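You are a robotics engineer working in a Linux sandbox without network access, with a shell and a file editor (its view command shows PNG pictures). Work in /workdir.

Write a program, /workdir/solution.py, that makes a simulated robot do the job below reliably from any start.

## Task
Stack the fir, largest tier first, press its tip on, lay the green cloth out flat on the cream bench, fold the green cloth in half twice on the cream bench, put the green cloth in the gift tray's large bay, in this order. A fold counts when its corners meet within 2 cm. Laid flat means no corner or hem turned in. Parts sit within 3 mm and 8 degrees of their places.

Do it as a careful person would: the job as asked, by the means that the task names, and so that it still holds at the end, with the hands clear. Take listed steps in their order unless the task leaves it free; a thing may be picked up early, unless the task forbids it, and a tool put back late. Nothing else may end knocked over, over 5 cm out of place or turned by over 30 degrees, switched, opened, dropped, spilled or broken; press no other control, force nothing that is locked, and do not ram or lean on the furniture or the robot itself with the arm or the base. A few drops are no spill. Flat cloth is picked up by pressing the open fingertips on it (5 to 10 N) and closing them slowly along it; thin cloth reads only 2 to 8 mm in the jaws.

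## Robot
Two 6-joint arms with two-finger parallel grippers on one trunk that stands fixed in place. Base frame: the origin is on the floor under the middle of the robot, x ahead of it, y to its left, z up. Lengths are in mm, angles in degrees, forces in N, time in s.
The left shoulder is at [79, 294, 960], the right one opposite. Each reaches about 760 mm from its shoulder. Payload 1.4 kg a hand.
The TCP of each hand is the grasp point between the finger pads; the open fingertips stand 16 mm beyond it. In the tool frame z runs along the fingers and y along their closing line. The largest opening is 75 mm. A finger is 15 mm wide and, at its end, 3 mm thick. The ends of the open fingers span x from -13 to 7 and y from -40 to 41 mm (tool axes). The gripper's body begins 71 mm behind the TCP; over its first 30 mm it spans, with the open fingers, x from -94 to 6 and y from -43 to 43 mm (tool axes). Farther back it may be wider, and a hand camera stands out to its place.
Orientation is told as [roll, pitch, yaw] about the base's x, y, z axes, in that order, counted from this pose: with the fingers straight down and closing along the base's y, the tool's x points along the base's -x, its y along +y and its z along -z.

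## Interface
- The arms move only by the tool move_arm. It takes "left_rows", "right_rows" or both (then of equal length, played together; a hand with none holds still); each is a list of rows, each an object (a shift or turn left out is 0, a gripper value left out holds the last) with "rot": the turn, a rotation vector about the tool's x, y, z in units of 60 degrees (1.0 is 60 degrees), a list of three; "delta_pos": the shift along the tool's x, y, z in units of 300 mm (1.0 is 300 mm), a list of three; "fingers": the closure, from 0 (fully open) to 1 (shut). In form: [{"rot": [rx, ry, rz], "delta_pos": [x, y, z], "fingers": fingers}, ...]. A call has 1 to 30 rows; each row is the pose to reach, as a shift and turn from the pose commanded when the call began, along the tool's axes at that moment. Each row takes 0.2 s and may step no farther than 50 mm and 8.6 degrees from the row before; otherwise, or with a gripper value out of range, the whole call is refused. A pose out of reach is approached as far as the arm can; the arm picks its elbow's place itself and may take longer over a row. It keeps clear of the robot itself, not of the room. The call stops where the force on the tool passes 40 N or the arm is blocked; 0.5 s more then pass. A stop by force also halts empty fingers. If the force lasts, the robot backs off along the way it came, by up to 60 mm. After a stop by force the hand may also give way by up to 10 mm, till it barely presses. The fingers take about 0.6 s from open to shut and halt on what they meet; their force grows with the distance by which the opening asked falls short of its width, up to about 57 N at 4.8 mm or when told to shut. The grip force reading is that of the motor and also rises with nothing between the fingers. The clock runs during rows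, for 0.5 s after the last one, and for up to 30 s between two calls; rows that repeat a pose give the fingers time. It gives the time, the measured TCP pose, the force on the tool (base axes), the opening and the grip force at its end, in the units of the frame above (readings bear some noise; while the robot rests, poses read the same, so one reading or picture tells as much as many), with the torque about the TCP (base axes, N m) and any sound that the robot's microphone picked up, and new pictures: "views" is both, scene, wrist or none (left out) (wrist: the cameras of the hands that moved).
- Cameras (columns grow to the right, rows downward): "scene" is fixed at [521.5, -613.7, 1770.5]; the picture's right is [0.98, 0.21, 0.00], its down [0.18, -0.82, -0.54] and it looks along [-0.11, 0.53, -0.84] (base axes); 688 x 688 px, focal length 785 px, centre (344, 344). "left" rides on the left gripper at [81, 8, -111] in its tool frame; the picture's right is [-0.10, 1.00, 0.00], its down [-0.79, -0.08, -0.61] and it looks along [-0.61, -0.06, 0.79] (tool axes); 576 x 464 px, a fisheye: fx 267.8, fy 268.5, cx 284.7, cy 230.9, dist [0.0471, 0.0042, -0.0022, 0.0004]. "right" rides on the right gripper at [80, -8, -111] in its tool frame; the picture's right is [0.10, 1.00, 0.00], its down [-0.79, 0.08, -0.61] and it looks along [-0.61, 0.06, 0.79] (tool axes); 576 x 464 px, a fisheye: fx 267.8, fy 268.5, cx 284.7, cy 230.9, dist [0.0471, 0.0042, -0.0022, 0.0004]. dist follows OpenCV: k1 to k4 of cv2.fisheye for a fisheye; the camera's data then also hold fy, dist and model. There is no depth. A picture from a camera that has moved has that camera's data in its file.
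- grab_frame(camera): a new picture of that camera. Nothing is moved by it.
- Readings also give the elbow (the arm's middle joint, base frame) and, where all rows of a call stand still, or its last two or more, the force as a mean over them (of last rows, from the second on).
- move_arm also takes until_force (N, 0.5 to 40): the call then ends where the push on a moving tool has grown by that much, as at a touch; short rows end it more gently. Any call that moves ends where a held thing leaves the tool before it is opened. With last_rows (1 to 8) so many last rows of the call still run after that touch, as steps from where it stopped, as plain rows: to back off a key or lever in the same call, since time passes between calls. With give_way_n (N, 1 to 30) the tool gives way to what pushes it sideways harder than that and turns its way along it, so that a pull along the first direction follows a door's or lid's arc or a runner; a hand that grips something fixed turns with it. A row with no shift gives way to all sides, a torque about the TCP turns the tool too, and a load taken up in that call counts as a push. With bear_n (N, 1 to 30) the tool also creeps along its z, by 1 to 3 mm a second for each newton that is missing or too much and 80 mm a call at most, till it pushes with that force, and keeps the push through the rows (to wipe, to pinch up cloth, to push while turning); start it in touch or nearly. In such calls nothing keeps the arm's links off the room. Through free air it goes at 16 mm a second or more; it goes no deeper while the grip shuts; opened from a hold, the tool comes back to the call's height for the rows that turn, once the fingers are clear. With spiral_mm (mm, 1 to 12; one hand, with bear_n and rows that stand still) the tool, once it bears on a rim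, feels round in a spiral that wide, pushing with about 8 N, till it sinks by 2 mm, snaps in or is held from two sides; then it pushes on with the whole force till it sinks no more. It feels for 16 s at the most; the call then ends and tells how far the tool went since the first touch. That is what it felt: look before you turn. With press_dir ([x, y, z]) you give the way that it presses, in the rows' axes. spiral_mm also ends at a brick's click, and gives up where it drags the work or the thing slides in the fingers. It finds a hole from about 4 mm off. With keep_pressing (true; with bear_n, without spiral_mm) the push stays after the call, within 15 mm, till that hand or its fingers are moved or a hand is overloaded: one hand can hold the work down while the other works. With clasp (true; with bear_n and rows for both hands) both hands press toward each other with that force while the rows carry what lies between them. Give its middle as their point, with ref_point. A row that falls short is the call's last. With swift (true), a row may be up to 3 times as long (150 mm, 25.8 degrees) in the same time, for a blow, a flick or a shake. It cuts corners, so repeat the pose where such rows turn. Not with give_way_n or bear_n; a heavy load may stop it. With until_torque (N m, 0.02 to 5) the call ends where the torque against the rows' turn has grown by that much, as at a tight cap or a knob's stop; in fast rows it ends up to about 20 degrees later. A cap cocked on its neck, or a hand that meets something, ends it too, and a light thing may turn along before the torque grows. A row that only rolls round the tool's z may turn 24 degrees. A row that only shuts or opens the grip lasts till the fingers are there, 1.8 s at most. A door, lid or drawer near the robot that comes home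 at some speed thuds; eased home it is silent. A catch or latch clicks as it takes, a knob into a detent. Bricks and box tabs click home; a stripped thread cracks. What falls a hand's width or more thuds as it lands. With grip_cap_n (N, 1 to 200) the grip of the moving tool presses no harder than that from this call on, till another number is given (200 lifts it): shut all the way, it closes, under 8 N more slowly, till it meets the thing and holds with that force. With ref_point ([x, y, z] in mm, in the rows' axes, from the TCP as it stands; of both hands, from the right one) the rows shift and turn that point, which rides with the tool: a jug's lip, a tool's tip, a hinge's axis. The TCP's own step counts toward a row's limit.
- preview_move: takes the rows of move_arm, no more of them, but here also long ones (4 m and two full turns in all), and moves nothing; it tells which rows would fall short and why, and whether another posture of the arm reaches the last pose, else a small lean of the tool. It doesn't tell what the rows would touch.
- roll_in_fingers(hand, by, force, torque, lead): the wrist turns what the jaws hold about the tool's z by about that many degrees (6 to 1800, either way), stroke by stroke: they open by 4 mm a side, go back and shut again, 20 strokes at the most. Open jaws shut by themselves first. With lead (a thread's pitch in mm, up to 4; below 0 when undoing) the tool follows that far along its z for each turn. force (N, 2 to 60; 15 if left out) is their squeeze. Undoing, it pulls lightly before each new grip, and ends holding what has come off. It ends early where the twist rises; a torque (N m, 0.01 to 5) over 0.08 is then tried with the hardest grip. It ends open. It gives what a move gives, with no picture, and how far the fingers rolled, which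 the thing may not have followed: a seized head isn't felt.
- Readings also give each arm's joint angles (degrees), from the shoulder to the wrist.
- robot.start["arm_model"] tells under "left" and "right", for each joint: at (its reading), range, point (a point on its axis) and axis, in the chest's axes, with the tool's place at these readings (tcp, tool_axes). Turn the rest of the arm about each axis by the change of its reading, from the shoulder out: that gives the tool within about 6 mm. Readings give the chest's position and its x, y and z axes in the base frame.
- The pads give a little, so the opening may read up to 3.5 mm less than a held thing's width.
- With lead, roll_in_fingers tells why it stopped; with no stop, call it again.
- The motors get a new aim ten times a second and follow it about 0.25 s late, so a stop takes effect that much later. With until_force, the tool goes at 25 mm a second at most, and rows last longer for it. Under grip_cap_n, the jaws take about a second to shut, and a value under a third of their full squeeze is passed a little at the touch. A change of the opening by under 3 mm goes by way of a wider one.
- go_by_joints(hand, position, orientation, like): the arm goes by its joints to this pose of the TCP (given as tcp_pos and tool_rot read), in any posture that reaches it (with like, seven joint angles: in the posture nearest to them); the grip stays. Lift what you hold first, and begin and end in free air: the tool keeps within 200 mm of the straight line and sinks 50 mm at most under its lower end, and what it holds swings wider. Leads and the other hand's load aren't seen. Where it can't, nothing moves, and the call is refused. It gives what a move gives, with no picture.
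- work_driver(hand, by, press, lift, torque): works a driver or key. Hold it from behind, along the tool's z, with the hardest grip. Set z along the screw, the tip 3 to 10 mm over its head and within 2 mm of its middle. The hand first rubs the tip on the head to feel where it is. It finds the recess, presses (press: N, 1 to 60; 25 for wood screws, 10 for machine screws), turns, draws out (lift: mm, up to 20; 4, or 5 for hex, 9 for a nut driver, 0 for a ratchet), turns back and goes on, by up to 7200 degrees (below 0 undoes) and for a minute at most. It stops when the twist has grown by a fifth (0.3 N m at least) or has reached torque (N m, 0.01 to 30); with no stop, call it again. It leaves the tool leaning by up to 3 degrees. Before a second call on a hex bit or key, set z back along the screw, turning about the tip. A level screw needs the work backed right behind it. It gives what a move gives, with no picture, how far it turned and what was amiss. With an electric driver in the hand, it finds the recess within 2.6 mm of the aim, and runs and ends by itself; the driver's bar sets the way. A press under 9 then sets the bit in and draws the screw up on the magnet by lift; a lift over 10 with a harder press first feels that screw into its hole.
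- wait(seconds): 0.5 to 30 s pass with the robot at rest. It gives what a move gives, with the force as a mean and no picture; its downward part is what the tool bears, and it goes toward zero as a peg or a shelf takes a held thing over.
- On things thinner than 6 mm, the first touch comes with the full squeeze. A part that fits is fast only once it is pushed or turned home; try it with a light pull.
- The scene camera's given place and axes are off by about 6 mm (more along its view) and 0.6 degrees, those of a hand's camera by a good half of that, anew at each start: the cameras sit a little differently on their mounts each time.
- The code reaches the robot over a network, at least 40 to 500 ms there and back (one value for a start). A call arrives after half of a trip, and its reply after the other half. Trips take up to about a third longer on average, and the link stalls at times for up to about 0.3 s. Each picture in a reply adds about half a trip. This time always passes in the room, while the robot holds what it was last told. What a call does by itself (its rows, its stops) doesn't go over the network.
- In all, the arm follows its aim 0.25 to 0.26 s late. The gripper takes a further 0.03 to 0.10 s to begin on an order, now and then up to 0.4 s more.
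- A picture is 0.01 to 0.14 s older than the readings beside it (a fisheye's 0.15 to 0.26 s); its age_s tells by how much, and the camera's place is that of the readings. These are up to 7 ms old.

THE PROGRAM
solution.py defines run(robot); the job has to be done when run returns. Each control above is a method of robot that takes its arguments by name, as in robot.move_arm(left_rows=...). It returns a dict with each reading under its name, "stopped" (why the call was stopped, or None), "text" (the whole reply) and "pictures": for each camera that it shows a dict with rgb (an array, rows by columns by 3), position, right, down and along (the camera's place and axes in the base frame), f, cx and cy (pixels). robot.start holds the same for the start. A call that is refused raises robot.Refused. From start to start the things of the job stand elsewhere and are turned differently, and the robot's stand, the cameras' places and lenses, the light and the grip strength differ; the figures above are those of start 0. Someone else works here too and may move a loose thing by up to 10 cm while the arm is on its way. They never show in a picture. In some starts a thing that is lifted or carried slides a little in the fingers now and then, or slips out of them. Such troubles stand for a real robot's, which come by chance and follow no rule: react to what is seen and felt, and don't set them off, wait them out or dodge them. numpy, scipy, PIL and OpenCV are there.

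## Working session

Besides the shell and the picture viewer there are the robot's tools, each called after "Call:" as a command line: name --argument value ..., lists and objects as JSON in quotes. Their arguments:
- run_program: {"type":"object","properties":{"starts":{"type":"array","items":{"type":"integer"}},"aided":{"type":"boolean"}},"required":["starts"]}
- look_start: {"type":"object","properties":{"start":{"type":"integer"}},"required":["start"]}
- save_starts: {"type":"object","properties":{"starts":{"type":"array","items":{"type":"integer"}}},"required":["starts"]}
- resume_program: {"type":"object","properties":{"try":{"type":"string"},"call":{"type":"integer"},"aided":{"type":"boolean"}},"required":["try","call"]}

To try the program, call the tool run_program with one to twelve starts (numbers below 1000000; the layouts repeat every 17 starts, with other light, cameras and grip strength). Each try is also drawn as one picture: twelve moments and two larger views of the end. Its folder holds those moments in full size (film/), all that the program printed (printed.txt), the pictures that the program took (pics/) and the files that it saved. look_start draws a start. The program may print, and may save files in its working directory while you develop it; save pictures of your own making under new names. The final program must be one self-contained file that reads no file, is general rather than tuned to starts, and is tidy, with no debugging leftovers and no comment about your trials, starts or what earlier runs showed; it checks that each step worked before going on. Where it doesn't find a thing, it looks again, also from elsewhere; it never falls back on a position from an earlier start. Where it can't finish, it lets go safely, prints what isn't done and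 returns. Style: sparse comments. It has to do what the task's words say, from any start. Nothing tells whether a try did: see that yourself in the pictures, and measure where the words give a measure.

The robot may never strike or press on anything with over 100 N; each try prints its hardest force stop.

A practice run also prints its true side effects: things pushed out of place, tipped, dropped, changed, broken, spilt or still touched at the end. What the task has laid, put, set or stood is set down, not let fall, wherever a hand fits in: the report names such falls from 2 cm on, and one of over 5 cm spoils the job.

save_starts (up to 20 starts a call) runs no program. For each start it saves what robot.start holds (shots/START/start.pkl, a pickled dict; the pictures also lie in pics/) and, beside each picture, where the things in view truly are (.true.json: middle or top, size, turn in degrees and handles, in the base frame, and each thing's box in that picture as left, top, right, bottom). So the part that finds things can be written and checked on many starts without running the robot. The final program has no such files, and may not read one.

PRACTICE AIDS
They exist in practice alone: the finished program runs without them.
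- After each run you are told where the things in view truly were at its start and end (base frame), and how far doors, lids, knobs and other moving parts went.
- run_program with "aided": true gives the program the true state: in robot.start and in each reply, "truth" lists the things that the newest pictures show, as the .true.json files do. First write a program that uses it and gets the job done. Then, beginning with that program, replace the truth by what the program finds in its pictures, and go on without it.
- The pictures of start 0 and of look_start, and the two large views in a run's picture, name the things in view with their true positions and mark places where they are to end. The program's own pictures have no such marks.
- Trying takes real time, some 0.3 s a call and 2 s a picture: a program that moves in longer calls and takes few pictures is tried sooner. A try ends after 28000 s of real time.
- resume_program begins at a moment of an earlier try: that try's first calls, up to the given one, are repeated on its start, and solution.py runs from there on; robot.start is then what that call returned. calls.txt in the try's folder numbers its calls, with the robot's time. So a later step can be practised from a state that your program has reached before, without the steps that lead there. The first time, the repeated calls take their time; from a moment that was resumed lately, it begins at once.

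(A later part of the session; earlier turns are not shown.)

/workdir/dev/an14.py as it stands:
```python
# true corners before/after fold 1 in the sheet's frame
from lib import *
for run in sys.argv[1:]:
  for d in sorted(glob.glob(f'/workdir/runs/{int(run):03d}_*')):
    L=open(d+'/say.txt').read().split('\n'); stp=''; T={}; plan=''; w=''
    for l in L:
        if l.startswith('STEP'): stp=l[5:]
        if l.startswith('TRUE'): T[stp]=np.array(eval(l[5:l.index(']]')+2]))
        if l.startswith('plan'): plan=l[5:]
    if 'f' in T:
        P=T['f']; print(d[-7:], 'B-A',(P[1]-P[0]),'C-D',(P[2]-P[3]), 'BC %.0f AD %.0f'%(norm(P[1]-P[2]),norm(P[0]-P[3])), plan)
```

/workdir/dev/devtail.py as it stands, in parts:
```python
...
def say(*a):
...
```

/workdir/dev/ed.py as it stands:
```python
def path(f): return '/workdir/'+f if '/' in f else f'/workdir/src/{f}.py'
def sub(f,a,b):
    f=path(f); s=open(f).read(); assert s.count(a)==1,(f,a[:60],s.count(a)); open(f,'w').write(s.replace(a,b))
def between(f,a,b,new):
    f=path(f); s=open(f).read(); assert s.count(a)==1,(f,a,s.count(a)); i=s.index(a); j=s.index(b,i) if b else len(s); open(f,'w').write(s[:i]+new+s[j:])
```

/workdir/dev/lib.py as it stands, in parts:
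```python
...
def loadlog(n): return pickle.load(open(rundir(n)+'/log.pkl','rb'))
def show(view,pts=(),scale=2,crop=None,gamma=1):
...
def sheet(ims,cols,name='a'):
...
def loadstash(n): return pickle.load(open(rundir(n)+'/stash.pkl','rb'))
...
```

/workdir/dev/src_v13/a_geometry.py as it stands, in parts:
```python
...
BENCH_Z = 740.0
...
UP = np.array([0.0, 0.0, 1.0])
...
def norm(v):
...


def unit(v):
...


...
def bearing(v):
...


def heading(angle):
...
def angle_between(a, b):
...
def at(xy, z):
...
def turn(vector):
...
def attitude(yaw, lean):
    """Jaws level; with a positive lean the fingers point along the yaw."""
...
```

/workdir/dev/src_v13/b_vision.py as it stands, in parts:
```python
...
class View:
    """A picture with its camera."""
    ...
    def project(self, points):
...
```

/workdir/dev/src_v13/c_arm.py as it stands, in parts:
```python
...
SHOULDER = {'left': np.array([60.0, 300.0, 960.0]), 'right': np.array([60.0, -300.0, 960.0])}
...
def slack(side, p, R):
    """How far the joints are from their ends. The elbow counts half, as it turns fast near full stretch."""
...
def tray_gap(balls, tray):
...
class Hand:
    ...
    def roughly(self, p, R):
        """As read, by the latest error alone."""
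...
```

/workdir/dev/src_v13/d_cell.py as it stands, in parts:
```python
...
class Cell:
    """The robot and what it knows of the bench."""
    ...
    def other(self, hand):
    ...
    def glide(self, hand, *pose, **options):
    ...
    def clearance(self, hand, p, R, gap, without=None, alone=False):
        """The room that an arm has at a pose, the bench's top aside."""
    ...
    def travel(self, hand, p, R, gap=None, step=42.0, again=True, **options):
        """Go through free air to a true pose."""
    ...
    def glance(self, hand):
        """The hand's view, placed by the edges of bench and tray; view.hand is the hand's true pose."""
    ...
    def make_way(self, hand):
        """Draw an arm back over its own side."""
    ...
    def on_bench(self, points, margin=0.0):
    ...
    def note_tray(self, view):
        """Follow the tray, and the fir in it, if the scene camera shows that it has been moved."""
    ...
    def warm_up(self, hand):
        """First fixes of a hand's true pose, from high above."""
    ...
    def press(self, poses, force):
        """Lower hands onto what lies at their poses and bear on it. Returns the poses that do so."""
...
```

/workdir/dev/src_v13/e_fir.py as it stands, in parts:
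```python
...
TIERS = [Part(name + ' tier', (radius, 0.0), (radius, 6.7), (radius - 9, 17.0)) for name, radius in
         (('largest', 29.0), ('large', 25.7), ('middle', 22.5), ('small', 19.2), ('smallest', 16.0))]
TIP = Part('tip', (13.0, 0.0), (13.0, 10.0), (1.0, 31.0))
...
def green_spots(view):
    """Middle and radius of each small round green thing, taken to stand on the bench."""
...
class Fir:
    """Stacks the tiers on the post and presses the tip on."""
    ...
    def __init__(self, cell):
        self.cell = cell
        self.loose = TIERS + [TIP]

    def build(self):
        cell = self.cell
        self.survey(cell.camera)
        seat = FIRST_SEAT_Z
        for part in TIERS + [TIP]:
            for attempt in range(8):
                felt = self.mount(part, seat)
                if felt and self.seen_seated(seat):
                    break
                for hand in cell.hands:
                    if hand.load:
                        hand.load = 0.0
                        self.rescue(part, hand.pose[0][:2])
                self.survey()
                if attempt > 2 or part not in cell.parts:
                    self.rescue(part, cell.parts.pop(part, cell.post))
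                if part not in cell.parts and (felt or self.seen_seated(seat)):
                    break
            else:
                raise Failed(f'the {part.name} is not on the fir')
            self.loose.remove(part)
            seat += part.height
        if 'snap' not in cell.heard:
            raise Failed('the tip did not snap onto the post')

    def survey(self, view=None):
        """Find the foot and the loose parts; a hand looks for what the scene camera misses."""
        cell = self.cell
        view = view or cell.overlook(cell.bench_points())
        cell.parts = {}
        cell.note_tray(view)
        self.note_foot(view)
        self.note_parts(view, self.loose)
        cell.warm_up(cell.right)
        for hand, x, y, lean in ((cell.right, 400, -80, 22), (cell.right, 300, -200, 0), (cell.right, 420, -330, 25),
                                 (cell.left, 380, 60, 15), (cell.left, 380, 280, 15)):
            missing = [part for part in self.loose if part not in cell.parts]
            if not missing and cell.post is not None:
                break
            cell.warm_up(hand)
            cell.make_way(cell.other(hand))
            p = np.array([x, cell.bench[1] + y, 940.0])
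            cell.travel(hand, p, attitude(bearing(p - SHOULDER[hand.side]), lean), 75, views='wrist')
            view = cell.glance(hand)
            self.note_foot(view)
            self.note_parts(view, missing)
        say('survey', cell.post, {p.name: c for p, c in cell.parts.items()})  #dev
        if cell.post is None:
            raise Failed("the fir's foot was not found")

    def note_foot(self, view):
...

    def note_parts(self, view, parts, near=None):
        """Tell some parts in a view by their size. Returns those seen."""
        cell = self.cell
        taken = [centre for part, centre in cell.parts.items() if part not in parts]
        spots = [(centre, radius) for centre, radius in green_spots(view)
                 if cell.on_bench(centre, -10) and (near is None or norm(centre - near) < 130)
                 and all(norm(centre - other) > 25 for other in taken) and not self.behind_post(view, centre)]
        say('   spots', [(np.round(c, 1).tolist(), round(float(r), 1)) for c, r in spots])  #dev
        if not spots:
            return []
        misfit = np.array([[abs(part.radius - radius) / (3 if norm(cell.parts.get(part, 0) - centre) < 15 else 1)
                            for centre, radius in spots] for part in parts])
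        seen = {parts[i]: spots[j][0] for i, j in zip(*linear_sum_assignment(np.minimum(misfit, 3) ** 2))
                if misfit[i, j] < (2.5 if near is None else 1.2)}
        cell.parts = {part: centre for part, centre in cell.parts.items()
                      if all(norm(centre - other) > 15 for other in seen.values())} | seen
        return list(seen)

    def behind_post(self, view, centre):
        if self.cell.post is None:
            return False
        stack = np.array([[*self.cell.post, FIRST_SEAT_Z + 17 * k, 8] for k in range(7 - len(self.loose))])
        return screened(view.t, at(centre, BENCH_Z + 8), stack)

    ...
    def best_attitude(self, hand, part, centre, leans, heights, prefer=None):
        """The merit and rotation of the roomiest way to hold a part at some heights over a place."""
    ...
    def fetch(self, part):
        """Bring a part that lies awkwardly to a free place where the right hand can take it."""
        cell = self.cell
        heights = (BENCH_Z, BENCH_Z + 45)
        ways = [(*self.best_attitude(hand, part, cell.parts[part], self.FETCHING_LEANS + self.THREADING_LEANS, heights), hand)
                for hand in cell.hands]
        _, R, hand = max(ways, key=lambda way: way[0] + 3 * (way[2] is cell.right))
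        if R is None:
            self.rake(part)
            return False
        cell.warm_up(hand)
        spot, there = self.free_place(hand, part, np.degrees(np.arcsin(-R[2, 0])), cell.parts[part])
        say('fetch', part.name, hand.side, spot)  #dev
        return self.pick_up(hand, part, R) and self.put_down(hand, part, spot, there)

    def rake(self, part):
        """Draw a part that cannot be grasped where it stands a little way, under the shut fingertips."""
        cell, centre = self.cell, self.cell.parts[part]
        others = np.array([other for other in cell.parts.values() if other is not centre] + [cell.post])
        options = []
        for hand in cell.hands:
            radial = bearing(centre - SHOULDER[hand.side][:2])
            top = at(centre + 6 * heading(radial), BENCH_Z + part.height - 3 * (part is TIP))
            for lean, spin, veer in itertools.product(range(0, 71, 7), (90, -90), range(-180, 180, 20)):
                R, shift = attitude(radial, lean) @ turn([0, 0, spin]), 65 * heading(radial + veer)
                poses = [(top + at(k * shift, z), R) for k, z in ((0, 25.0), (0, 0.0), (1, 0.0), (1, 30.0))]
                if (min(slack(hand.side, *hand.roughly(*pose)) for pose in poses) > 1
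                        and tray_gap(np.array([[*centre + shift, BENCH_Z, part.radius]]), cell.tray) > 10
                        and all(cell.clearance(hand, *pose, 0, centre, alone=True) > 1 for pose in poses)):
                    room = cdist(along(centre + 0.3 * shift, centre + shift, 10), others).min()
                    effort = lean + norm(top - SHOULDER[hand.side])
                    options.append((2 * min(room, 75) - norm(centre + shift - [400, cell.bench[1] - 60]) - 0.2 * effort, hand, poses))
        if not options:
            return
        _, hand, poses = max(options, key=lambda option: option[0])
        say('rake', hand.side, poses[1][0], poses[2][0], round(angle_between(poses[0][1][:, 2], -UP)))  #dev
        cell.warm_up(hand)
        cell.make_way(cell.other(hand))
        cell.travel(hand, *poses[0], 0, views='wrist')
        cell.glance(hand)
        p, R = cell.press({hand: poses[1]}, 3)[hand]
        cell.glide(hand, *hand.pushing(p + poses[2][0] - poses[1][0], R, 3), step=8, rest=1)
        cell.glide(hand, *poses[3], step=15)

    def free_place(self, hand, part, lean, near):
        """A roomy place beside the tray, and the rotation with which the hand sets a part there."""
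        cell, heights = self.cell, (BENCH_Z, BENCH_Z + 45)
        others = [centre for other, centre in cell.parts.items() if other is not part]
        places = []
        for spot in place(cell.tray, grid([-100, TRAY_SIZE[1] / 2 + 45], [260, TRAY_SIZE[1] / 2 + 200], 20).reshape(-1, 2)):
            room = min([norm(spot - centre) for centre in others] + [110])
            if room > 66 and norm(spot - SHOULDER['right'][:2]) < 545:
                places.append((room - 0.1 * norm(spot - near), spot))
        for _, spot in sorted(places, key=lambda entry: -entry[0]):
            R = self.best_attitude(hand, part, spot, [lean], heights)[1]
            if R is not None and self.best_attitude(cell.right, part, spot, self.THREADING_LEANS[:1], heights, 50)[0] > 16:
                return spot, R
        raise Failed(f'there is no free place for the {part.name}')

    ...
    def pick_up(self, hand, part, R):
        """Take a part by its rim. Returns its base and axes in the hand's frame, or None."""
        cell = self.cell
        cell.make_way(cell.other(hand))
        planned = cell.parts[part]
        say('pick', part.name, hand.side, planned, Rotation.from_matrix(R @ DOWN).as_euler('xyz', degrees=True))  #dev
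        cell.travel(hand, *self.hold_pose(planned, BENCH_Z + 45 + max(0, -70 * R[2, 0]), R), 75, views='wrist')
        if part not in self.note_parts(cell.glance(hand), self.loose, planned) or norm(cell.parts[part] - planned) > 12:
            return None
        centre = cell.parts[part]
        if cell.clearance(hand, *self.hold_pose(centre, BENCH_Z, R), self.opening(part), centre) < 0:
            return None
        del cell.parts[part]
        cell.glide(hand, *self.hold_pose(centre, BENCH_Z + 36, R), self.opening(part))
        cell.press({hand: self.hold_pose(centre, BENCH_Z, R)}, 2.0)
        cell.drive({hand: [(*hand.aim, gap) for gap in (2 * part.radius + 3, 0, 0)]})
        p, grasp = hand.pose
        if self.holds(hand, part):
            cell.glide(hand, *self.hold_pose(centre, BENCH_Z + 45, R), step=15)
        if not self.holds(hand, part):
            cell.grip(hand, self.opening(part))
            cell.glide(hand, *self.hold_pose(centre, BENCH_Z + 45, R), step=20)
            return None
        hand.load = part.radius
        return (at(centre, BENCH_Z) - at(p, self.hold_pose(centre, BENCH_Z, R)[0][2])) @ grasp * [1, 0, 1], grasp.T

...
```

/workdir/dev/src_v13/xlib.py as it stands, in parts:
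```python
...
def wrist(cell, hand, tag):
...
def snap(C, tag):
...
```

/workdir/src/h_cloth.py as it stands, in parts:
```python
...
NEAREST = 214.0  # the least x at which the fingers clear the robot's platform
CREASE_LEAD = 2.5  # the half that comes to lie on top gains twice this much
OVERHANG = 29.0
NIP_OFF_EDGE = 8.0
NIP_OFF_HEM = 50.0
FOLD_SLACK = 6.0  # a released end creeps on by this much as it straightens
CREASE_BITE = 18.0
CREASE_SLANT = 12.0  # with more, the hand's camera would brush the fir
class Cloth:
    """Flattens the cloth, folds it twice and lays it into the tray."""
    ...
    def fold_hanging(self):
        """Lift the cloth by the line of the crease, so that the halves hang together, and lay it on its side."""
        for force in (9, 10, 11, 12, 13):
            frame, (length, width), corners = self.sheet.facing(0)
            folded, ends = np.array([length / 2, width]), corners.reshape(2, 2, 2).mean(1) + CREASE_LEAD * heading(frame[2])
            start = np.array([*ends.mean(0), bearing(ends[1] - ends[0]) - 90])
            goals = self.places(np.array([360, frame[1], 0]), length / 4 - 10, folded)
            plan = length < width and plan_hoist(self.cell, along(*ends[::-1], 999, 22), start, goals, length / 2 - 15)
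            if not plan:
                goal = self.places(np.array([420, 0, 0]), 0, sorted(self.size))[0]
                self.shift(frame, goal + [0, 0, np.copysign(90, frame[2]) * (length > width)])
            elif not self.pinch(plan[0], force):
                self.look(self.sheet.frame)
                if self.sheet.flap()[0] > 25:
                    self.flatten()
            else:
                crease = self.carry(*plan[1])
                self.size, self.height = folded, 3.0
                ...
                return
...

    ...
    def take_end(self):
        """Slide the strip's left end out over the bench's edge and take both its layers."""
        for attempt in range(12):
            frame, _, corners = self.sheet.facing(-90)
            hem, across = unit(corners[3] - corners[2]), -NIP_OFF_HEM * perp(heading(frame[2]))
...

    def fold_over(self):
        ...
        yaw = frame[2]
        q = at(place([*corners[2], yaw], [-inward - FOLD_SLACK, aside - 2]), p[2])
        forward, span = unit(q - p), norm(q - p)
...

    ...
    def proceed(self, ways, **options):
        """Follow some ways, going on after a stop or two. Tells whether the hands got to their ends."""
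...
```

```bash
cd /workdir/dev; python3 - <<'E'
from ed import *
sub('h_cloth',"CREASE_LEAD = 2.5  # the half that comes to lie on top gains twice this much\n","")
sub('h_cloth',"corners.reshape(2, 2, 2).mean(1) + CREASE_LEAD * heading(frame[2])","corners.reshape(2, 2, 2).mean(1)")
E
python3 rep.py 53 260; python3 an14.py 46 53 | cut -c1-90; python3 an16.py 46 53
```

```text
92 |b RESCUE RESCUE RESCUE RESCUE RESCUE RESCUE RESCUE RESCUE
93 |b [0.65] |d S [0.65] [0.95] |d S [0.87] [1.0 z3] |f w2.0/2.0 [4,16] chk-5+4,5 |g [4,15] [4,14] w2.2 <15> chk-2+5,5 |p <13> w2.4 <27> chk+3+1,9
94 |b SLIP [0.65] |d S [0.65] [0.93] |d S [0.92] [1.0 z6] |f w2.0/2.0 [4,10] chk-1+3,4 |g [6,9] [6,8] w2.0 <15> chk+0+0,5 |p <16> <18> w3.4 <16> chk+0+0,6
95 |b [0.65] |d S [0.65] [0.94] |d S [0.88] [1.0 z4] |f w1.9/1.9 [3,14] chk-2+2,3 |g [3,13] [4,13] w2.3 <15> chk+0+2,5 |p <12> <11> w3.0 <9> chk+0+0,9
96 |b [0.65] |d S [0.68] [0.96 z19] |d S [0.9] [1.0 z10] |f w1.8/1.9 [7,16] chk-2+1,8 |g [8,16] [8,14] w2.2 <18> chk+0+0,4 |p <19> w0.0 <19> w0.0 <19> w1.7 <38> chk+8-2,15
97 |b SLIP [0.65] |d S [0.65] [0.95] |d S [0.88] [1.0 z3] |f w1.8/1.8 [2,7] chk-4+3,3 |g [4,7] [5,7] w2.1 <14> chk+1+3,8 |p <15> <17> w3.4 <17> chk+2+0,3
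98 |b [0.65] |d S [0.64] [0.93] |d S [0.87] [0.99 z15] |f w2.0/1.7 [2,6] chk-3+1,4 |g [3,7] [4,6] w2.0 <9> chk+0+2,5 |p <10> <11> w3.4 <14> chk+1+0,6
99 |b SLIP [0.65] |d S [0.66] [0.95] |d S [0.94] [1.0 z6] |f w2.0/1.7 [6,7] chk-2+4,6 |g [7,8] [6,7] w2.0 <18> chk+0+0,6 |p <19> w2.6 <16> chk-1+0,5
100 |b RAKE RAKE RAKE RESCUE RESCUE RESCUE RESCUE RESCUE
101 |b [0.64] |d S [0.65] [0.95] |d S [0.92] [1.0 z3] |f w1.8/1.8 [5,5] chk-5+5,4 |g [5,5] [5,6] w2.2 <12> chk-4+4,30 |p <14> <17> w3.2 <16> chk+8+0,5
102 |b RESCUE miss [0.65] |d S [0.66] [0.94] |d S [0.93] [0.99 z4] |f w1.9/1.9 [4,6] chk+0+5,4 |g [8,6] [7,5] w2.3 <9> chk-1+0,5 |p <12> <16> w3.0 <16> chk+5-1,7
103 |b [0.65] |d S [0.65] [0.95] |d S [0.87] [1.0 z4] |f w1.7/1.7 [4,6] chk-3+2,5 |g [4,6] w2.1 <14> chk+0+3,25 |p <14> <17> w3.2 <15> chk+2+0,5
start79 B-A [3 1 0] C-D [11  3  0] BC 380 AD 378 [396.7 120.7 -0.6] [360. 120.7 0. ] [arra
start80 B-A [3 4 0] C-D [1 7 1] BC 378 AD 375 [405.4 118.1 -0.7] [360. 118.1 0. ] [array([
start81 B-A [5 1 0] C-D [7 7 1] BC 379 AD 373 [399.9 115.2 0.4] [360. 115.2 0. ] [array([0
start82 B-A [2 2 0] C-D [9 3 0] BC 380 AD 379 [404.3 127.2 0.7] [360. 127.2 0. ] [array([0
start83 B-A [-3 -9 -1] C-D [-1 -3 -1] BC 375 AD 381 [439.9 128.2 0.2] [360. 128.2 0. ] [ar
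start84 B-A [2 2 0] C-D [4 3 1] BC 379 AD 378 [400.3 122.8 -0.8] [360. 122.8 0. ] [array([
start86 B-A [2 2 0] C-D [4 3 0] BC 379 AD 378 [397. 117.3 -0.1] [360. 117.3 0. ] [array([0
start87 B-A [3 1 0] C-D [6 6 7] BC 379 AD 374 [428.1 124.4 -1.3] [360. 124.4 0. ] [array([
start88 B-A [1 3 0] C-D [-1  7  0] BC 380 AD 376 [427.3 116.1 0.2] [360. 116.1 0. ] [array
start89 B-A [2 2 0] C-D [2 3 1] BC 380 AD 379 [400.9 120. 0.5] [360. 120. 0.] [array([0. ,
tart101 B-A [3 4 0] C-D [2 5 1] BC 379 AD 378 [399.4 120.8 1.2] [360. 120.8 0. ] [array([0
tart102 B-A [3 3 0] C-D [2 6 1] BC 379 AD 376 [402.3 143.8 0.2] [360. 143.8 0. ] [array([0
tart103 B-A [2 3 0] C-D [4 5 1] BC 379 AD 377 [398.8 123.4 -0.3] [360. 123.4 0. ] [array([
start93 B-A [4 2 0] C-D [16  2  0] BC 380 AD 381 [387.5 132.2 -5.9] [360. 132.5 0. ] [arra
start94 B-A [3 3 0] C-D [6 8 1] BC 380 AD 375 [400.2 113.3 0.6] [360. 113.3 0. ] [array([0
start95 B-A [3 1 0] C-D [14  2  0] BC 379 AD 378 [397.2 114.4 1.4] [360. 114.4 0. ] [array
start96 B-A [3 6 0] C-D [16  3  0] BC 378 AD 382 [394.2 122. -3. ] [360. 122.1 0. ] [array
start97 B-A [2 1 0] C-D [4 6 1] BC 380 AD 375 [394.7 122.2 2.3] [360. 122.1 0. ] [array([0
start98 B-A [2 1 0] C-D [6 2 0] BC 379 AD 378 [406.4 125.5 -1. ] [360. 125.6 0. ] [array([
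start99 B-A [4 5 0] C-D [3 6 1] BC 377 AD 376 [401.5 121.1 0.7] [360. 121.1 0. ] [array([0
46 79  -2,  4  -5,  5   1,  9 < 9> | -3,  3  -4,  2   2,  7 < 8> | dz 1.2 F-0 w2.9 |  -1,  3  -1,  3   6,  5 < 8>
46 80  -5,  4 -14,  1  -1, -3 <14> | -6,  6 -12,  1   0, -4 <13> | dz 2.0 F 1 w2.7 |  -5,  4  -4, -1  10, -6 <17>
46 81  -2,  5  -9,  1   2,  6 <12> | -3,  6  -5, -7   2,  7 <16> | dz 2.0 F 1 w1.7 dz 1.8 F 2 w1.7 |   1,  4  -2,  5  23, 22 <32>
46 82  -3,  3  17,  6 214,-12 <217> | -3,  3  18,  5 215,-15 <219> | dz 0.8 F 1 w0.0 dz 1.1 F 0 w0.0 dz 0.5 F 2 w0.0 dz 2.3 F 1 w0.0 dz 0.7 F 2 w3.1 |  -7,  3  -2, 21 161, -3 <168>
46 83 -14,  3   6, -2   9, -5 <25> |-14,  2   6, -2  10, -4 <25> | dz 1.9 F 1 w3.4 | -15,  3   1,  2   5, -1 <20>
46 84  -2,  2  -7,  4  -0,  5 < 8> | -3,  3  -7,  2   1,  2 < 8> | dz 1.1 F 1 w3.4 |  -2,  2  -1,  1   5, -0 < 7>
46 86  -1,  2  -5,  1  -1,  1 < 5> | -3,  2  -5, -1   1, -3 < 6> | dz 1.3 F 1 w2.3 |  -1,  2   1,  1   7, -1 < 9>
46 87  -1,  3  -7,  3   1,  7 < 9> | -1,  3  -5,  2   4,  4 < 9> | dz 1.7 F 1 w2.5 |  -1,  2   0,  3   8,  6 <10>
46 88  -3,  2  -4,  5   6,  2 <10> | -5,  2  -4,  3   8,  1 <13> | dz 1.3 F-0 w2.5 |  -4,  2  -0,  3  10,  1 <14>
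46 89  -4,  3  -9,  6  -1,  5 <11> | -4,  3  -8,  6   1,  3 <10> | dz 1.4 F 0 w3.4 |  -2,  1  -1,  5   5,  4 < 8>
53 101  -5,  3  -2, -1   6, -2 <12> | -6,  3  -1, -3   8, -6 <17> | dz 1.1 F 1 w3.2 |  -5,  2   3,  0  11, -2 <16>
53 102  -5,  4  -6,  2   3, -1 < 9> | -5,  5  -5,  1   7, -4 <16> | dz 2.2 F 2 w3.0 |  -4,  3  -0,  4  11, -0 <16>
53 103  -3,  3  -1,  1  10, -1 <14> | -4,  4   0,  0  12, -2 <17> | dz 1.3 F-0 w3.2 |  -3,  2   3,  1  11, -1 <15>
53 93  -2,  4   1,  2   6, 14 <15> | -2,  4   1,  0   7, 11 <13> | dz 2.2 F 1 w2.4 |  -1,  3  -1,  9   9, 25 <27>
53 94  -4,  4   4,  1  11,  1 <15> | -4,  4   5, -1  13,  0 <18> | dz 2.6 F 1 w3.4 |  -4,  3   6,  0  11, -0 <16>
53 95  -1,  3  -3,  6   6, 13 <15> | -2,  3  -3,  4   7,  9 <11> | dz 2.2 F 1 w3.0 |  -2,  3  -0,  6   7,  5 < 9>
53 96  -6,  3   2,  6   6, 17 <18> | -7,  3   1,  6   7, 16 <19> | dz 1.8 F 1 w0.0 dz 3.1 F 0 w0.0 dz 1.9 F 1 w1.7 |  -1,  1  -2, 21  19, 33 <38>
53 97  -3,  3   2,  0  10, -1 <14> | -4,  4   2, -1  12, -2 <17> | dz 1.9 F 1 w3.4 |  -3,  3   4, -1  13, -2 <17>
53 98  -3,  3  -2,  7   5,  6 < 9> | -3,  2  -0,  4   8,  2 <11> | dz 1.4 F 0 w3.4 |  -3,  1   4,  2  11, -0 <14>
53 99  -6,  4   2,  4  12,  6 <18> | -6,  4   3,  4  13,  6 <19> | dz 0.8 F 1 w2.6 |  -6,  1   2,  3  10,  3 <16>
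```

```bash
cd /workdir/dev; python3 stage.py 53 300 4 dfgp 93 95 96
```

```text
(no output)
```

View /workdir/dev/a.jpg

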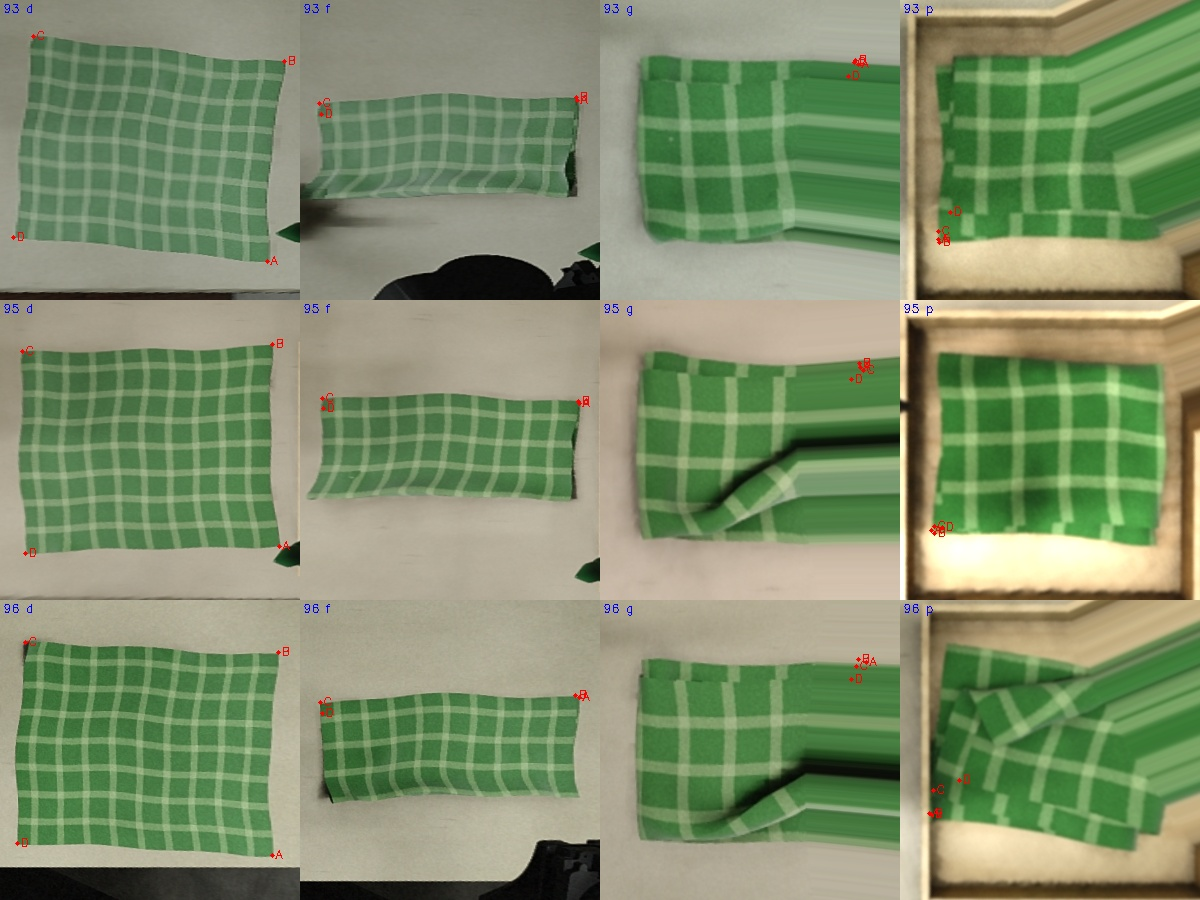

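```bash
cd /workdir/dev; python3 - <<'E'
from ed import *
sub('h_cloth',"FOLD_SLACK = 6.0  # a released end creeps on by this much as it straightens\n","")
sub('h_cloth',"[-inward - FOLD_SLACK, aside - 2]","[-inward, aside - 2]")
sub('e_fir',"""        self.loose = TIERS + [TIP]

""","""        self.loose = TIERS + [TIP]
        self.last_seen = {}

""")
sub('e_fir',"""        cell.parts = {}
        cell.note_tray(view)
        self.note_foot(view)
        self.note_parts(view, self.loose)
""","""        self.last_seen, cell.parts = self.last_seen | cell.parts, {}
        cell.note_tray(view)
        self.note_foot(view)
        self.note_parts(view)
""")
sub('e_fir',"""            missing = [part for part in self.loose if part not in cell.parts]
            if not missing and cell.post is not None:""","""            if all(part in cell.parts for part in self.loose) and cell.post is not None:""")
sub('e_fir',"self.note_parts(view, missing)","self.note_parts(view)")
between('e_fir',"    def note_parts(","    def behind_post",'''    def note_parts(self, view, near=None):
        """Tell the loose parts in a view by their size and by where they were. Returns those seen."""
        cell = self.cell
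        spots = [(centre, radius) for centre, radius in green_spots(view) if cell.on_bench(centre, -10)
                 and (near is None or norm(centre - near) < 130) and not self.behind_post(view, centre)]
        say('   spots', [(np.round(c, 1).tolist(), round(float(r), 1)) for c, r in spots])  #dev
        if not spots:
            return []
        before = self.last_seen | cell.parts
        misfit = np.array([[abs(part.radius - radius) / (3 if norm(before.get(part, 0) - centre) < 15 else 1)
                            for centre, radius in spots] for part in self.loose])
        seen = {self.loose[i]: spots[j][0] for i, j in zip(*linear_sum_assignment(np.minimum(misfit, 3) ** 2))
                if misfit[i, j] < (2.5 if near is None else 1.2)}
        cell.parts = {part: centre for part, centre in cell.parts.items()
                      if all(norm(centre - other) > 25 for other in seen.values())} | seen
        return list(seen)

''')
sub('e_fir',"self.note_parts(cell.glance(hand), self.loose, planned)","self.note_parts(cell.glance(hand), planned)")
E
grep -n "spots\|survey\|rescue\|pick " ../runs/053_start92/say.txt | cut -c1-220 | head -30; grep -n "spots\|survey\|rescue\|pick \|rake" ../runs/053_start100/say.txt | cut -c1-200 | head -20; grep -n -B3 -A3 "^rake" ../runs/053_start100/say.txt | cut -c1-150 | head -10
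```

```text
12:   spots [([342.5, -66.2], 16.0), ([508.6, -49.8], 15.8), ([636.6, -21.1], 29.0), ([539.1, 25.3], 25.7), ([319.7, 58.9], 12.5), ([441.0, 63.0], 19.2)]
22:   spots [([509.1, -50.1], 15.8)]
25:   spots [([512.1, -48.0], 15.6)]
28:   spots [([508.8, -49.6], 15.4)]
36:   spots [([509.2, -51.8], 15.3)]
39:   spots [([509.5, -52.0], 14.9)]
40:survey [363. -183.9] {'largest tier': array([636.6, -21.1]), 'large tier': array([539.1, 25.3]), 'small tier': array([441., 63.]), 'smallest tier': array([342.5, -66.2]), 'tip': array([319.7, 58.9])}
43:pick largest tier right [636.6 -21.1] [0. -42. 15.8]
46:   spots [([636.7, -21.6], 29.5)]
59:pick largest tier right [477.1 -70.9] [0. 21. 118.8]
62:   spots [([538.1, -32.0], 16.1), ([478.7, -71.3], 29.5)]
88:pick large tier right [539.1 25.3] [-0. -28. 54.2]
91:   spots [([440.6, 62.1], 19.4), ([539.0, 24.6], 26.1), ([538.1, -32.1], 16.3)]
103:pick large tier right [417. -51.3] [0. 21. 124.9]
106:   spots [([356.6, -91.3], 11.3), ([420.3, -50.8], 26.1), ([538.2, -32.4], 16.1)]
136:   spots [([538.0, -31.7], 15.7), ([319.6, 58.9], 12.5), ([441.0, 63.1], 19.1), ([342.5, -65.9], 15.9)]
139:   spots [([536.2, -30.2], 16.1)]
142:   spots [([539.2, -32.4], 15.2)]
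145:   spots [([538.0, -31.9], 15.2)]
149:   spots [([538.7, -33.5], 15.4)]
152:   spots [([538.9, -33.8], 14.9)]
153:survey [362.9 -184.6] {'small tier': array([441. , 63.1]), 'smallest tier': array([342.5, -65.9]), 'tip': array([319.6, 58.9])}
154:rescue middle tier [362.9 -184.6]
168:pick middle tier right [537.9 -32.4] [0. 21. 139.3]
171:   spots [([538.4, -31.6], 16.3)]
175:   spots [([538.0, -31.8], 15.7), ([319.6, 58.9], 12.4), ([441.0, 63.0], 19.1), ([342.5, -66.0], 15.9)]
178:   spots [([536.4, -30.1], 16.0)]
181:   spots [([539.0, -32.1], 15.1)]
184:   spots [([538.1, -31.6], 15.2)]
188:   spots [([538.4, -33.8], 15.4)]
15:   spots [([616.3, -71.0], 12.4), ([400.7, -55.6], 28.9), ([550.5, 20.7], 18.8), ([650.4, 45.6], 25.6), ([311.3, -30.2], 22.2), ([448.9, 36.5], 15.4)]
20:survey [365.6 -186.8] {'largest tier': array([400.7, -55.6]), 'large tier': array([650.4, 45.6]), 'middle tier': array([311.3, -30.2]), 'small tier': array([550.5, 20.7]), 'smallest tier': array([4
21:pick largest tier right [400.7 -55.6] [0. 21. 105.7]
24:   spots [([401.2, -57.0], 29.3)]
53:pick large tier left [650.4 45.6] [0. -42. -23.3]
56:   spots [([616.3, -70.1], 13.2), ([651.1, 47.1], 26.5)]
67:   spots [([616.4, -71.0], 12.4), ([714.1, -25.1], 25.6), ([550.6, 20.7], 18.9), ([311.3, -30.2], 22.2), ([448.9, 36.5], 15.5)]
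68:survey [367.1 -187.4] {'large tier': array([714.1, -25.1]), 'middle tier': array([311.3, -30.2]), 'small tier': array([550.6, 20.7]), 'smallest tier': array([448.9, 36.5]), 'tip': array([616.4, -71
69:rake right [719.6 -22.8 757. ] [657.5 -3.6 757. ] 49
79:   spots [([616.4, -71.0], 12.4), ([713.9, -25.1], 25.6), ([550.5, 20.7], 18.9), ([311.3, -30.2], 22.2), ([448.9, 36.5], 15.5)]
80:survey [367.1 -187.4] {'large tier': array([713.9, -25.1]), 'middle tier': array([311.3, -30.2]), 'small tier': array([550.5, 20.7]), 'smallest tier': array([448.9, 36.5]), 'tip': array([616.4, -71
81:rake right [719.4 -22.8 757. ] [657.3 -3.6 757. ] 49
91:   spots [([616.3, -70.9], 12.4), ([713.2, -25.6], 25.6), ([550.5, 20.8], 18.9), ([311.3, -30.2], 22.2), ([448.9, 36.5], 15.4)]
92:survey [367.1 -187.4] {'large tier': array([713.2, -25.6]), 'middle tier': array([311.3, -30.2]), 'small tier': array([550.5, 20.8]), 'smallest tier': array([448.9, 36.5]), 'tip': array([616.3, -70
93:rake right [718.8 -23.2 757. ] [656.7 -4. 757. ] 49
103:   spots [([616.3, -70.9], 12.4), ([713.2, -25.6], 25.7), ([550.5, 20.7], 18.9), ([311.3, -30.2], 22.2), ([448.9, 36.5], 15.4)]
104:survey [367.1 -187.4] {'large tier': array([713.2, -25.6]), 'middle tier': array([311.3, -30.2]), 'small tier': array([550.5, 20.7]), 'smallest tier': array([448.9, 36.5]), 'tip': array([616.3, -7
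105:rescue large tier [713.2 -25.6]
112:   spots [([616.4, -70.9], 12.4), ([713.2, -25.6], 25.7), ([550.5, 20.7], 18.9), ([311.3, -30.2], 22.2), ([448.9, 36.5], 15.4)]
113:survey [367.1 -187.4] {'large tier': array([713.2, -25.6]), 'middle tier': array([311.3, -30.2]), 'small tier': array([550.5, 20.7]), 'smallest tier': array([448.9, 36.5]), 'tip': array([616.4, -7
66-   tray [-0.3 0.3 0. ]
67-   spots [([616.4, -71.0], 12.4), ([714.1, -25.1], 25.6), ([550.6, 20.7], 18.9), ([311.3, -30.2], 22.2), ([448.9, 36.5], 15.5)]
68-survey [367.1 -187.4] {'large tier': array([714.1, -25.1]), 'middle tier': array([311.3, -30.2]), 'small tier': array([550.6, 20.7]), 'smallest tie
69:rake right [719.6 -22.8 757. ] [657.5 -3.6 757. ] 49
70-  . 39 r t 84.2 n 20 [719.3 -23.4 782.3] e [-0.3 -0.6 0.3] F [-0.8 0. 0.5] w 0.0 
71-   glance right 19 / 19 twist [6.6 -9.9 -6.7 1.1 3.5 -0.2] x [-3. 2.4 -6.7 0.3 0.9 -0.1] sd [4.6 6.5 8. ] [2.9 4.2 1.9]
72-  . 40 r t 85.6 n 3 [719.3 -23.7 763. ] e [-0.3 -0.8 -1. ] F [-4. -1.4 1.1] w 0.0 
--
78-   tray [-0.3 0.3 -0. ]
79-   spots [([616.4, -71.0], 12.4), ([713.9, -25.1], 25.6), ([550.5, 20.7], 18.9), ([311.3, -30.2], 22.2), ([448.9, 36.5], 15.5)]
```

```bash
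cd /workdir/dev; cat > t.py <<'E'
from lib import *
log=loadlog('53:92')
for o in log[0][2]['truth']:
    if 'fir' in o['name']: print({k:v for k,v in o.items() if k in('name','centre','size','tilt')})
ims=[]
v=View(log[0][2]['pictures']['scene']); q=v.project(np.array([480,-10,745.])); ims.append(show(v,scale=2,crop=(q[0]-140,q[1]-100,q[0]+140,q[1]+100)))
k=0
for i,(n,kw,r) in enumerate(log):
    if 'right' in r['pictures'] and i>24 and k<1 and norm(np.array(r['right_tcp_pos'][:2])-[477,-70])<40:
        k+=1; ims.append(show(View(r['pictures']['right']),scale=1)); print(i)
sheet(ims,2)
E
python3 t.py
```

```text
{'name': 'largest fir tier', 'centre': [641.0, -30.0, 748.0], 'size': [58.0, 58.0, 17.0], 'tilt': 0}
{'name': 'large fir tier', 'centre': [544.0, 17.0, 748.0], 'size': [51.0, 51.0, 17.0], 'tilt': 0}
{'name': 'middle fir tier', 'centre': [354.0, -75.0, 748.0], 'size': [45.0, 45.0, 17.0], 'tilt': 0}
{'name': 'small fir tier', 'centre': [446.0, 55.0, 748.0], 'size': [38.0, 38.0, 17.0], 'tilt': 0}
{'name': 'smallest fir tier', 'centre': [513.0, -57.0, 748.0], 'size': [32.0, 32.0, 17.0], 'tilt': 0}
{'name': 'fir tip', 'centre': [325.0, 54.0, 755.0], 'size': [26.0, 26.0, 31.0], 'tilt': 0}
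{'name': 'fir tree foot', 'centre': [367.0, -190.0, 809.0], 'size': [84.0, 84.0, 128.0], 'tilt': 0}
30
```

View /workdir/dev/a.jpg

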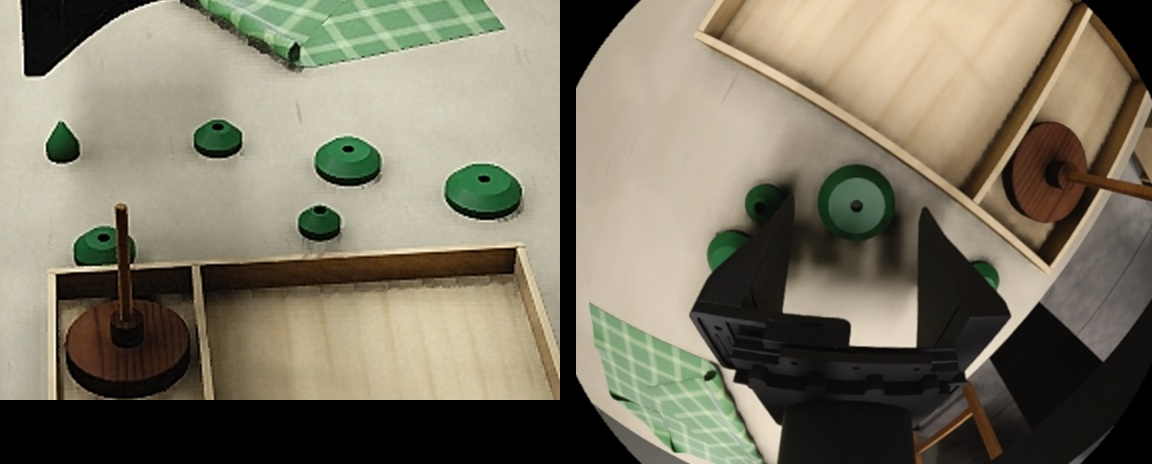

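```bash
cd /workdir/dev; python3 - <<'E'
from ed import *
between('e_fir',"    def rake(","    def free_place",'''    def nudges(self, hand, part):
        """Ways for a shut hand to push a part along the bench, as (merit, hand, poses)."""
        cell, centre = self.cell, self.cell.parts[part]
        others = np.array([[*other, each.radius] for each, other in cell.parts.items() if each is not part] + [[*cell.post, 0]])
        radial = bearing(centre - SHOULDER[hand.side][:2])
        for way in heading(radial + np.arange(0, 360, 15)):
            goal = centre + 35 * way
            room = min(tray_gap(np.array([[*goal, BENCH_Z, 0]]), cell.tray), *norm(others[:, :2] - goal) - others[:, 2]) - part.radius
            if room < 3 or not cell.on_bench(goal, part.radius + 15):
                continue
            for lean, spin in itertools.product(range(0, 76, 5), (90, -90)):
                R = attitude(radial, lean) @ turn([0, 0, spin])
                poses = [(at(centre + (s - part.radius) * way, BENCH_Z + z), R) for s, z in ((-20, 45), (-20, 1), (28, 1), (20, 45))]
                if (min(slack(hand.side, *hand.roughly(*pose)) for pose in poses) > 1
                        and all(cell.clearance(hand, *pose, 0, without, alone=True) > 2
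                                for pose, without in zip(poses, (None, None, centre, centre)))):
                    far = min(norm(goal - shoulder[:2]) for shoulder in SHOULDER.values())
                    yield min(room, 30) - np.abs(far - 380) - 0.1 * lean, hand, poses
                    break

    def nudge(self, part):
        """Push a part that cannot be grasped where it stands a little way."""
        cell, centre = self.cell, self.cell.parts[part]
        options = [option for hand in cell.hands for option in self.nudges(hand, part)]
        if not options:
            return
        _, hand, poses = max(options, key=lambda option: option[0])
        say('rake', hand.side, poses[1][0], poses[2][0], round(angle_between(poses[0][1][:, 2], -UP)))  #dev
        cell.warm_up(hand)
        cell.make_way(cell.other(hand))
        cell.travel(hand, *poses[0], 0, views='wrist')
        self.note_parts(cell.glance(hand), centre)
        if norm(cell.parts.get(part, 0) - centre) < 12:
            offset = cell.press({hand: poses[1]}, 2)[hand][0] - poses[1][0]
            cell.glide(hand, poses[2][0] + offset, poses[2][1], step=5, rest=2)
            cell.glide(hand, *poses[3], step=15)

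''')
sub('e_fir',"self.rake(part)","self.nudge(part)")
E
cat > t.py <<'E'
from lib import *
log=loadlog('53:100')
class Rb: start=log[0][2]
cell=Cell(Rb); st=loadstash('53:100')[0]; cell.bench,cell.tray=st['bench'],st['tray']; cell.post=np.array([367.,-187]); print(cell.bench,cell.tray)
F=Fir(cell)
base={TIERS[2]:np.array([311.3,-30.2]),TIERS[3]:np.array([550.6,20.7]),TIERS[4]:np.array([448.9,36.5]),TIP:np.array([616.4,-71])}
for part in (TIERS[1],TIERS[0]):
  for c in ([714,-25],[730,0],[745,0],[760,0],[760,-80],[750,70],[690,0],[500,-92],[330,-92]):
    cell.parts={**base,part:np.array(c,float)}; out=[]
    for k in range(5):
        t=time.time()
        if any(F.best_attitude(h,part,cell.parts[part],F.FETCHING_LEANS+F.THREADING_LEANS,(740,785))[1] is not None for h in cell.hands): out.append('ok'); break
        o=[o for h in cell.hands for o in F.nudges(h,part)]
        if not o: out.append('none'); break
        _,h,P=max(o,key=lambda o:o[0]); d=unit(P[2][0]-P[1][0])[:2]; out.append(f'{h.side[0]}{bearing(d):.0f}/{angle_between(P[0][1][:,2],-UP):.0f}'); cell.parts[part]=cell.parts[part]+35*d
    print(part.name,c,out,round(time.time()-t,1))
E
python3 t.py
```

```text
[557.5  56.1  -0.4] [ 481.3 -238.6   -0.4]
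large tier [714, -25] ['l-131/65', 'ok'] 0.2
large tier [730, 0] ['l-129/70', 'l-147/70', 'ok'] 0.2
large tier [745, 0] ['l-114/65', 'l-116/75', 'l-104/65', 'ok'] 0.2
large tier [760, 0] ['none'] 1.1
large tier [760, -80] ['r107/55', 'r110/55', 'l-115/70', 'l-118/70', 'ok'] 0.1
large tier [750, 70] ['l87/65', 'l-136/65', 'l102/55', 'ok'] 0.1
large tier [690, 0] ['l-145/55', 'ok'] 0.1
large tier [500, -92] ['ok'] 0.1
large tier [330, -92] ['ok'] 0.3
largest tier [714, -25] ['l-131/65', 'ok'] 0.1
largest tier [730, 0] ['l-129/70', 'l-132/65', 'ok'] 0.1
largest tier [745, 0] ['l-114/65', 'l-101/65', 'r109/45', 'l-132/70', 'ok'] 0.1
largest tier [760, 0] ['none'] 0.8
largest tier [760, -80] ['r92/55', 'r110/60', 'l-99/75', 'none'] 1.1
largest tier [750, 70] ['l87/65', 'l-136/65', 'l102/55', 'ok'] 0.1
largest tier [690, 0] ['l-145/55', 'ok'] 0.1
largest tier [500, -92] ['ok'] 0.1
largest tier [330, -92] ['ok'] 0.3
```

```bash
cd /workdir/dev; python3 - <<'E'
from ed import *
sub('e_fir','''        for way in heading(radial + np.arange(0, 360, 15)):
            goal = centre + 35 * way
''','''        for veer in range(-175, 180, 10):
            way, aim = heading(radial + veer), centre + 4 * heading(radial)
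            goal = centre + 35 * way
''')
sub('e_fir','''            for lean, spin in itertools.product(range(0, 76, 5), (90, -90)):
                R = attitude(radial, lean) @ turn([0, 0, spin])
                poses = [(at(centre + (s''','''            for lean in range(0, 76, 5):
                R = attitude(radial, lean) @ turn([0, 0, np.copysign(90, veer)])
                poses = [(at(aim + (s''')
sub('e_fir',"for attempt in range(8):\n                felt","for attempt in range(12):\n                felt")
sub('e_fir',"if attempt > 2 or part not in cell.parts:","if attempt in (3, 7) or part not in cell.parts:")
E
python3 -c "
from lib import *
R=attitude(0,60)@turn([0,0,90]); print(R[:,0])"; python3 t.py | head -8
cat > x18.py <<'E'
def carry(self, up, down, away):
    cell = self.cell
    snap(self, 'a')
    for h in cell.hands: wrist(cell, h, 'shut')
    self.proceed(up, step=24, rest=2); snap(self, 'a')
    self.proceed(down, step=16, rest=1); snap(self, 'a')
    ends = {hand: way[-1] for hand, way in down.items()}
    self.proceed({hand: [(p + (2 + 8 * abs(R[2, 1])) * UP, R, 16)] for hand, (p, R) in ends.items()}, rest=2); snap(self, 'a')
    self.proceed(away, step=10); snap(self, 'a')
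    return np.mean([p[:2] for p, _ in ends.values()], 0)
Cloth.carry = carry
E
cd ..; rm -rf dev/src_v14; cp -r src dev/src_v14; dev/build.sh dev/xlib.py dev/x18.py
```

```text
[-0.  1. -0.]
[557.5  56.1  -0.4] [ 481.3 -238.6   -0.4]
large tier [714, -25] ['l-131/70', 'ok'] 0.2
large tier [730, 0] ['l-119/65', 'l-132/70', 'ok'] 0.1
large tier [745, 0] ['l-109/70', 'none'] 0.9
large tier [760, 0] ['none'] 0.7
large tier [760, -80] ['none'] 0.8
large tier [750, 70] ['l-123/65', 'l-146/70', 'l-148/55', 'ok'] 0.1
large tier [690, 0] ['l-150/55', 'ok'] 0.1
2372 solution.py
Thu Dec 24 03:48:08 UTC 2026
```

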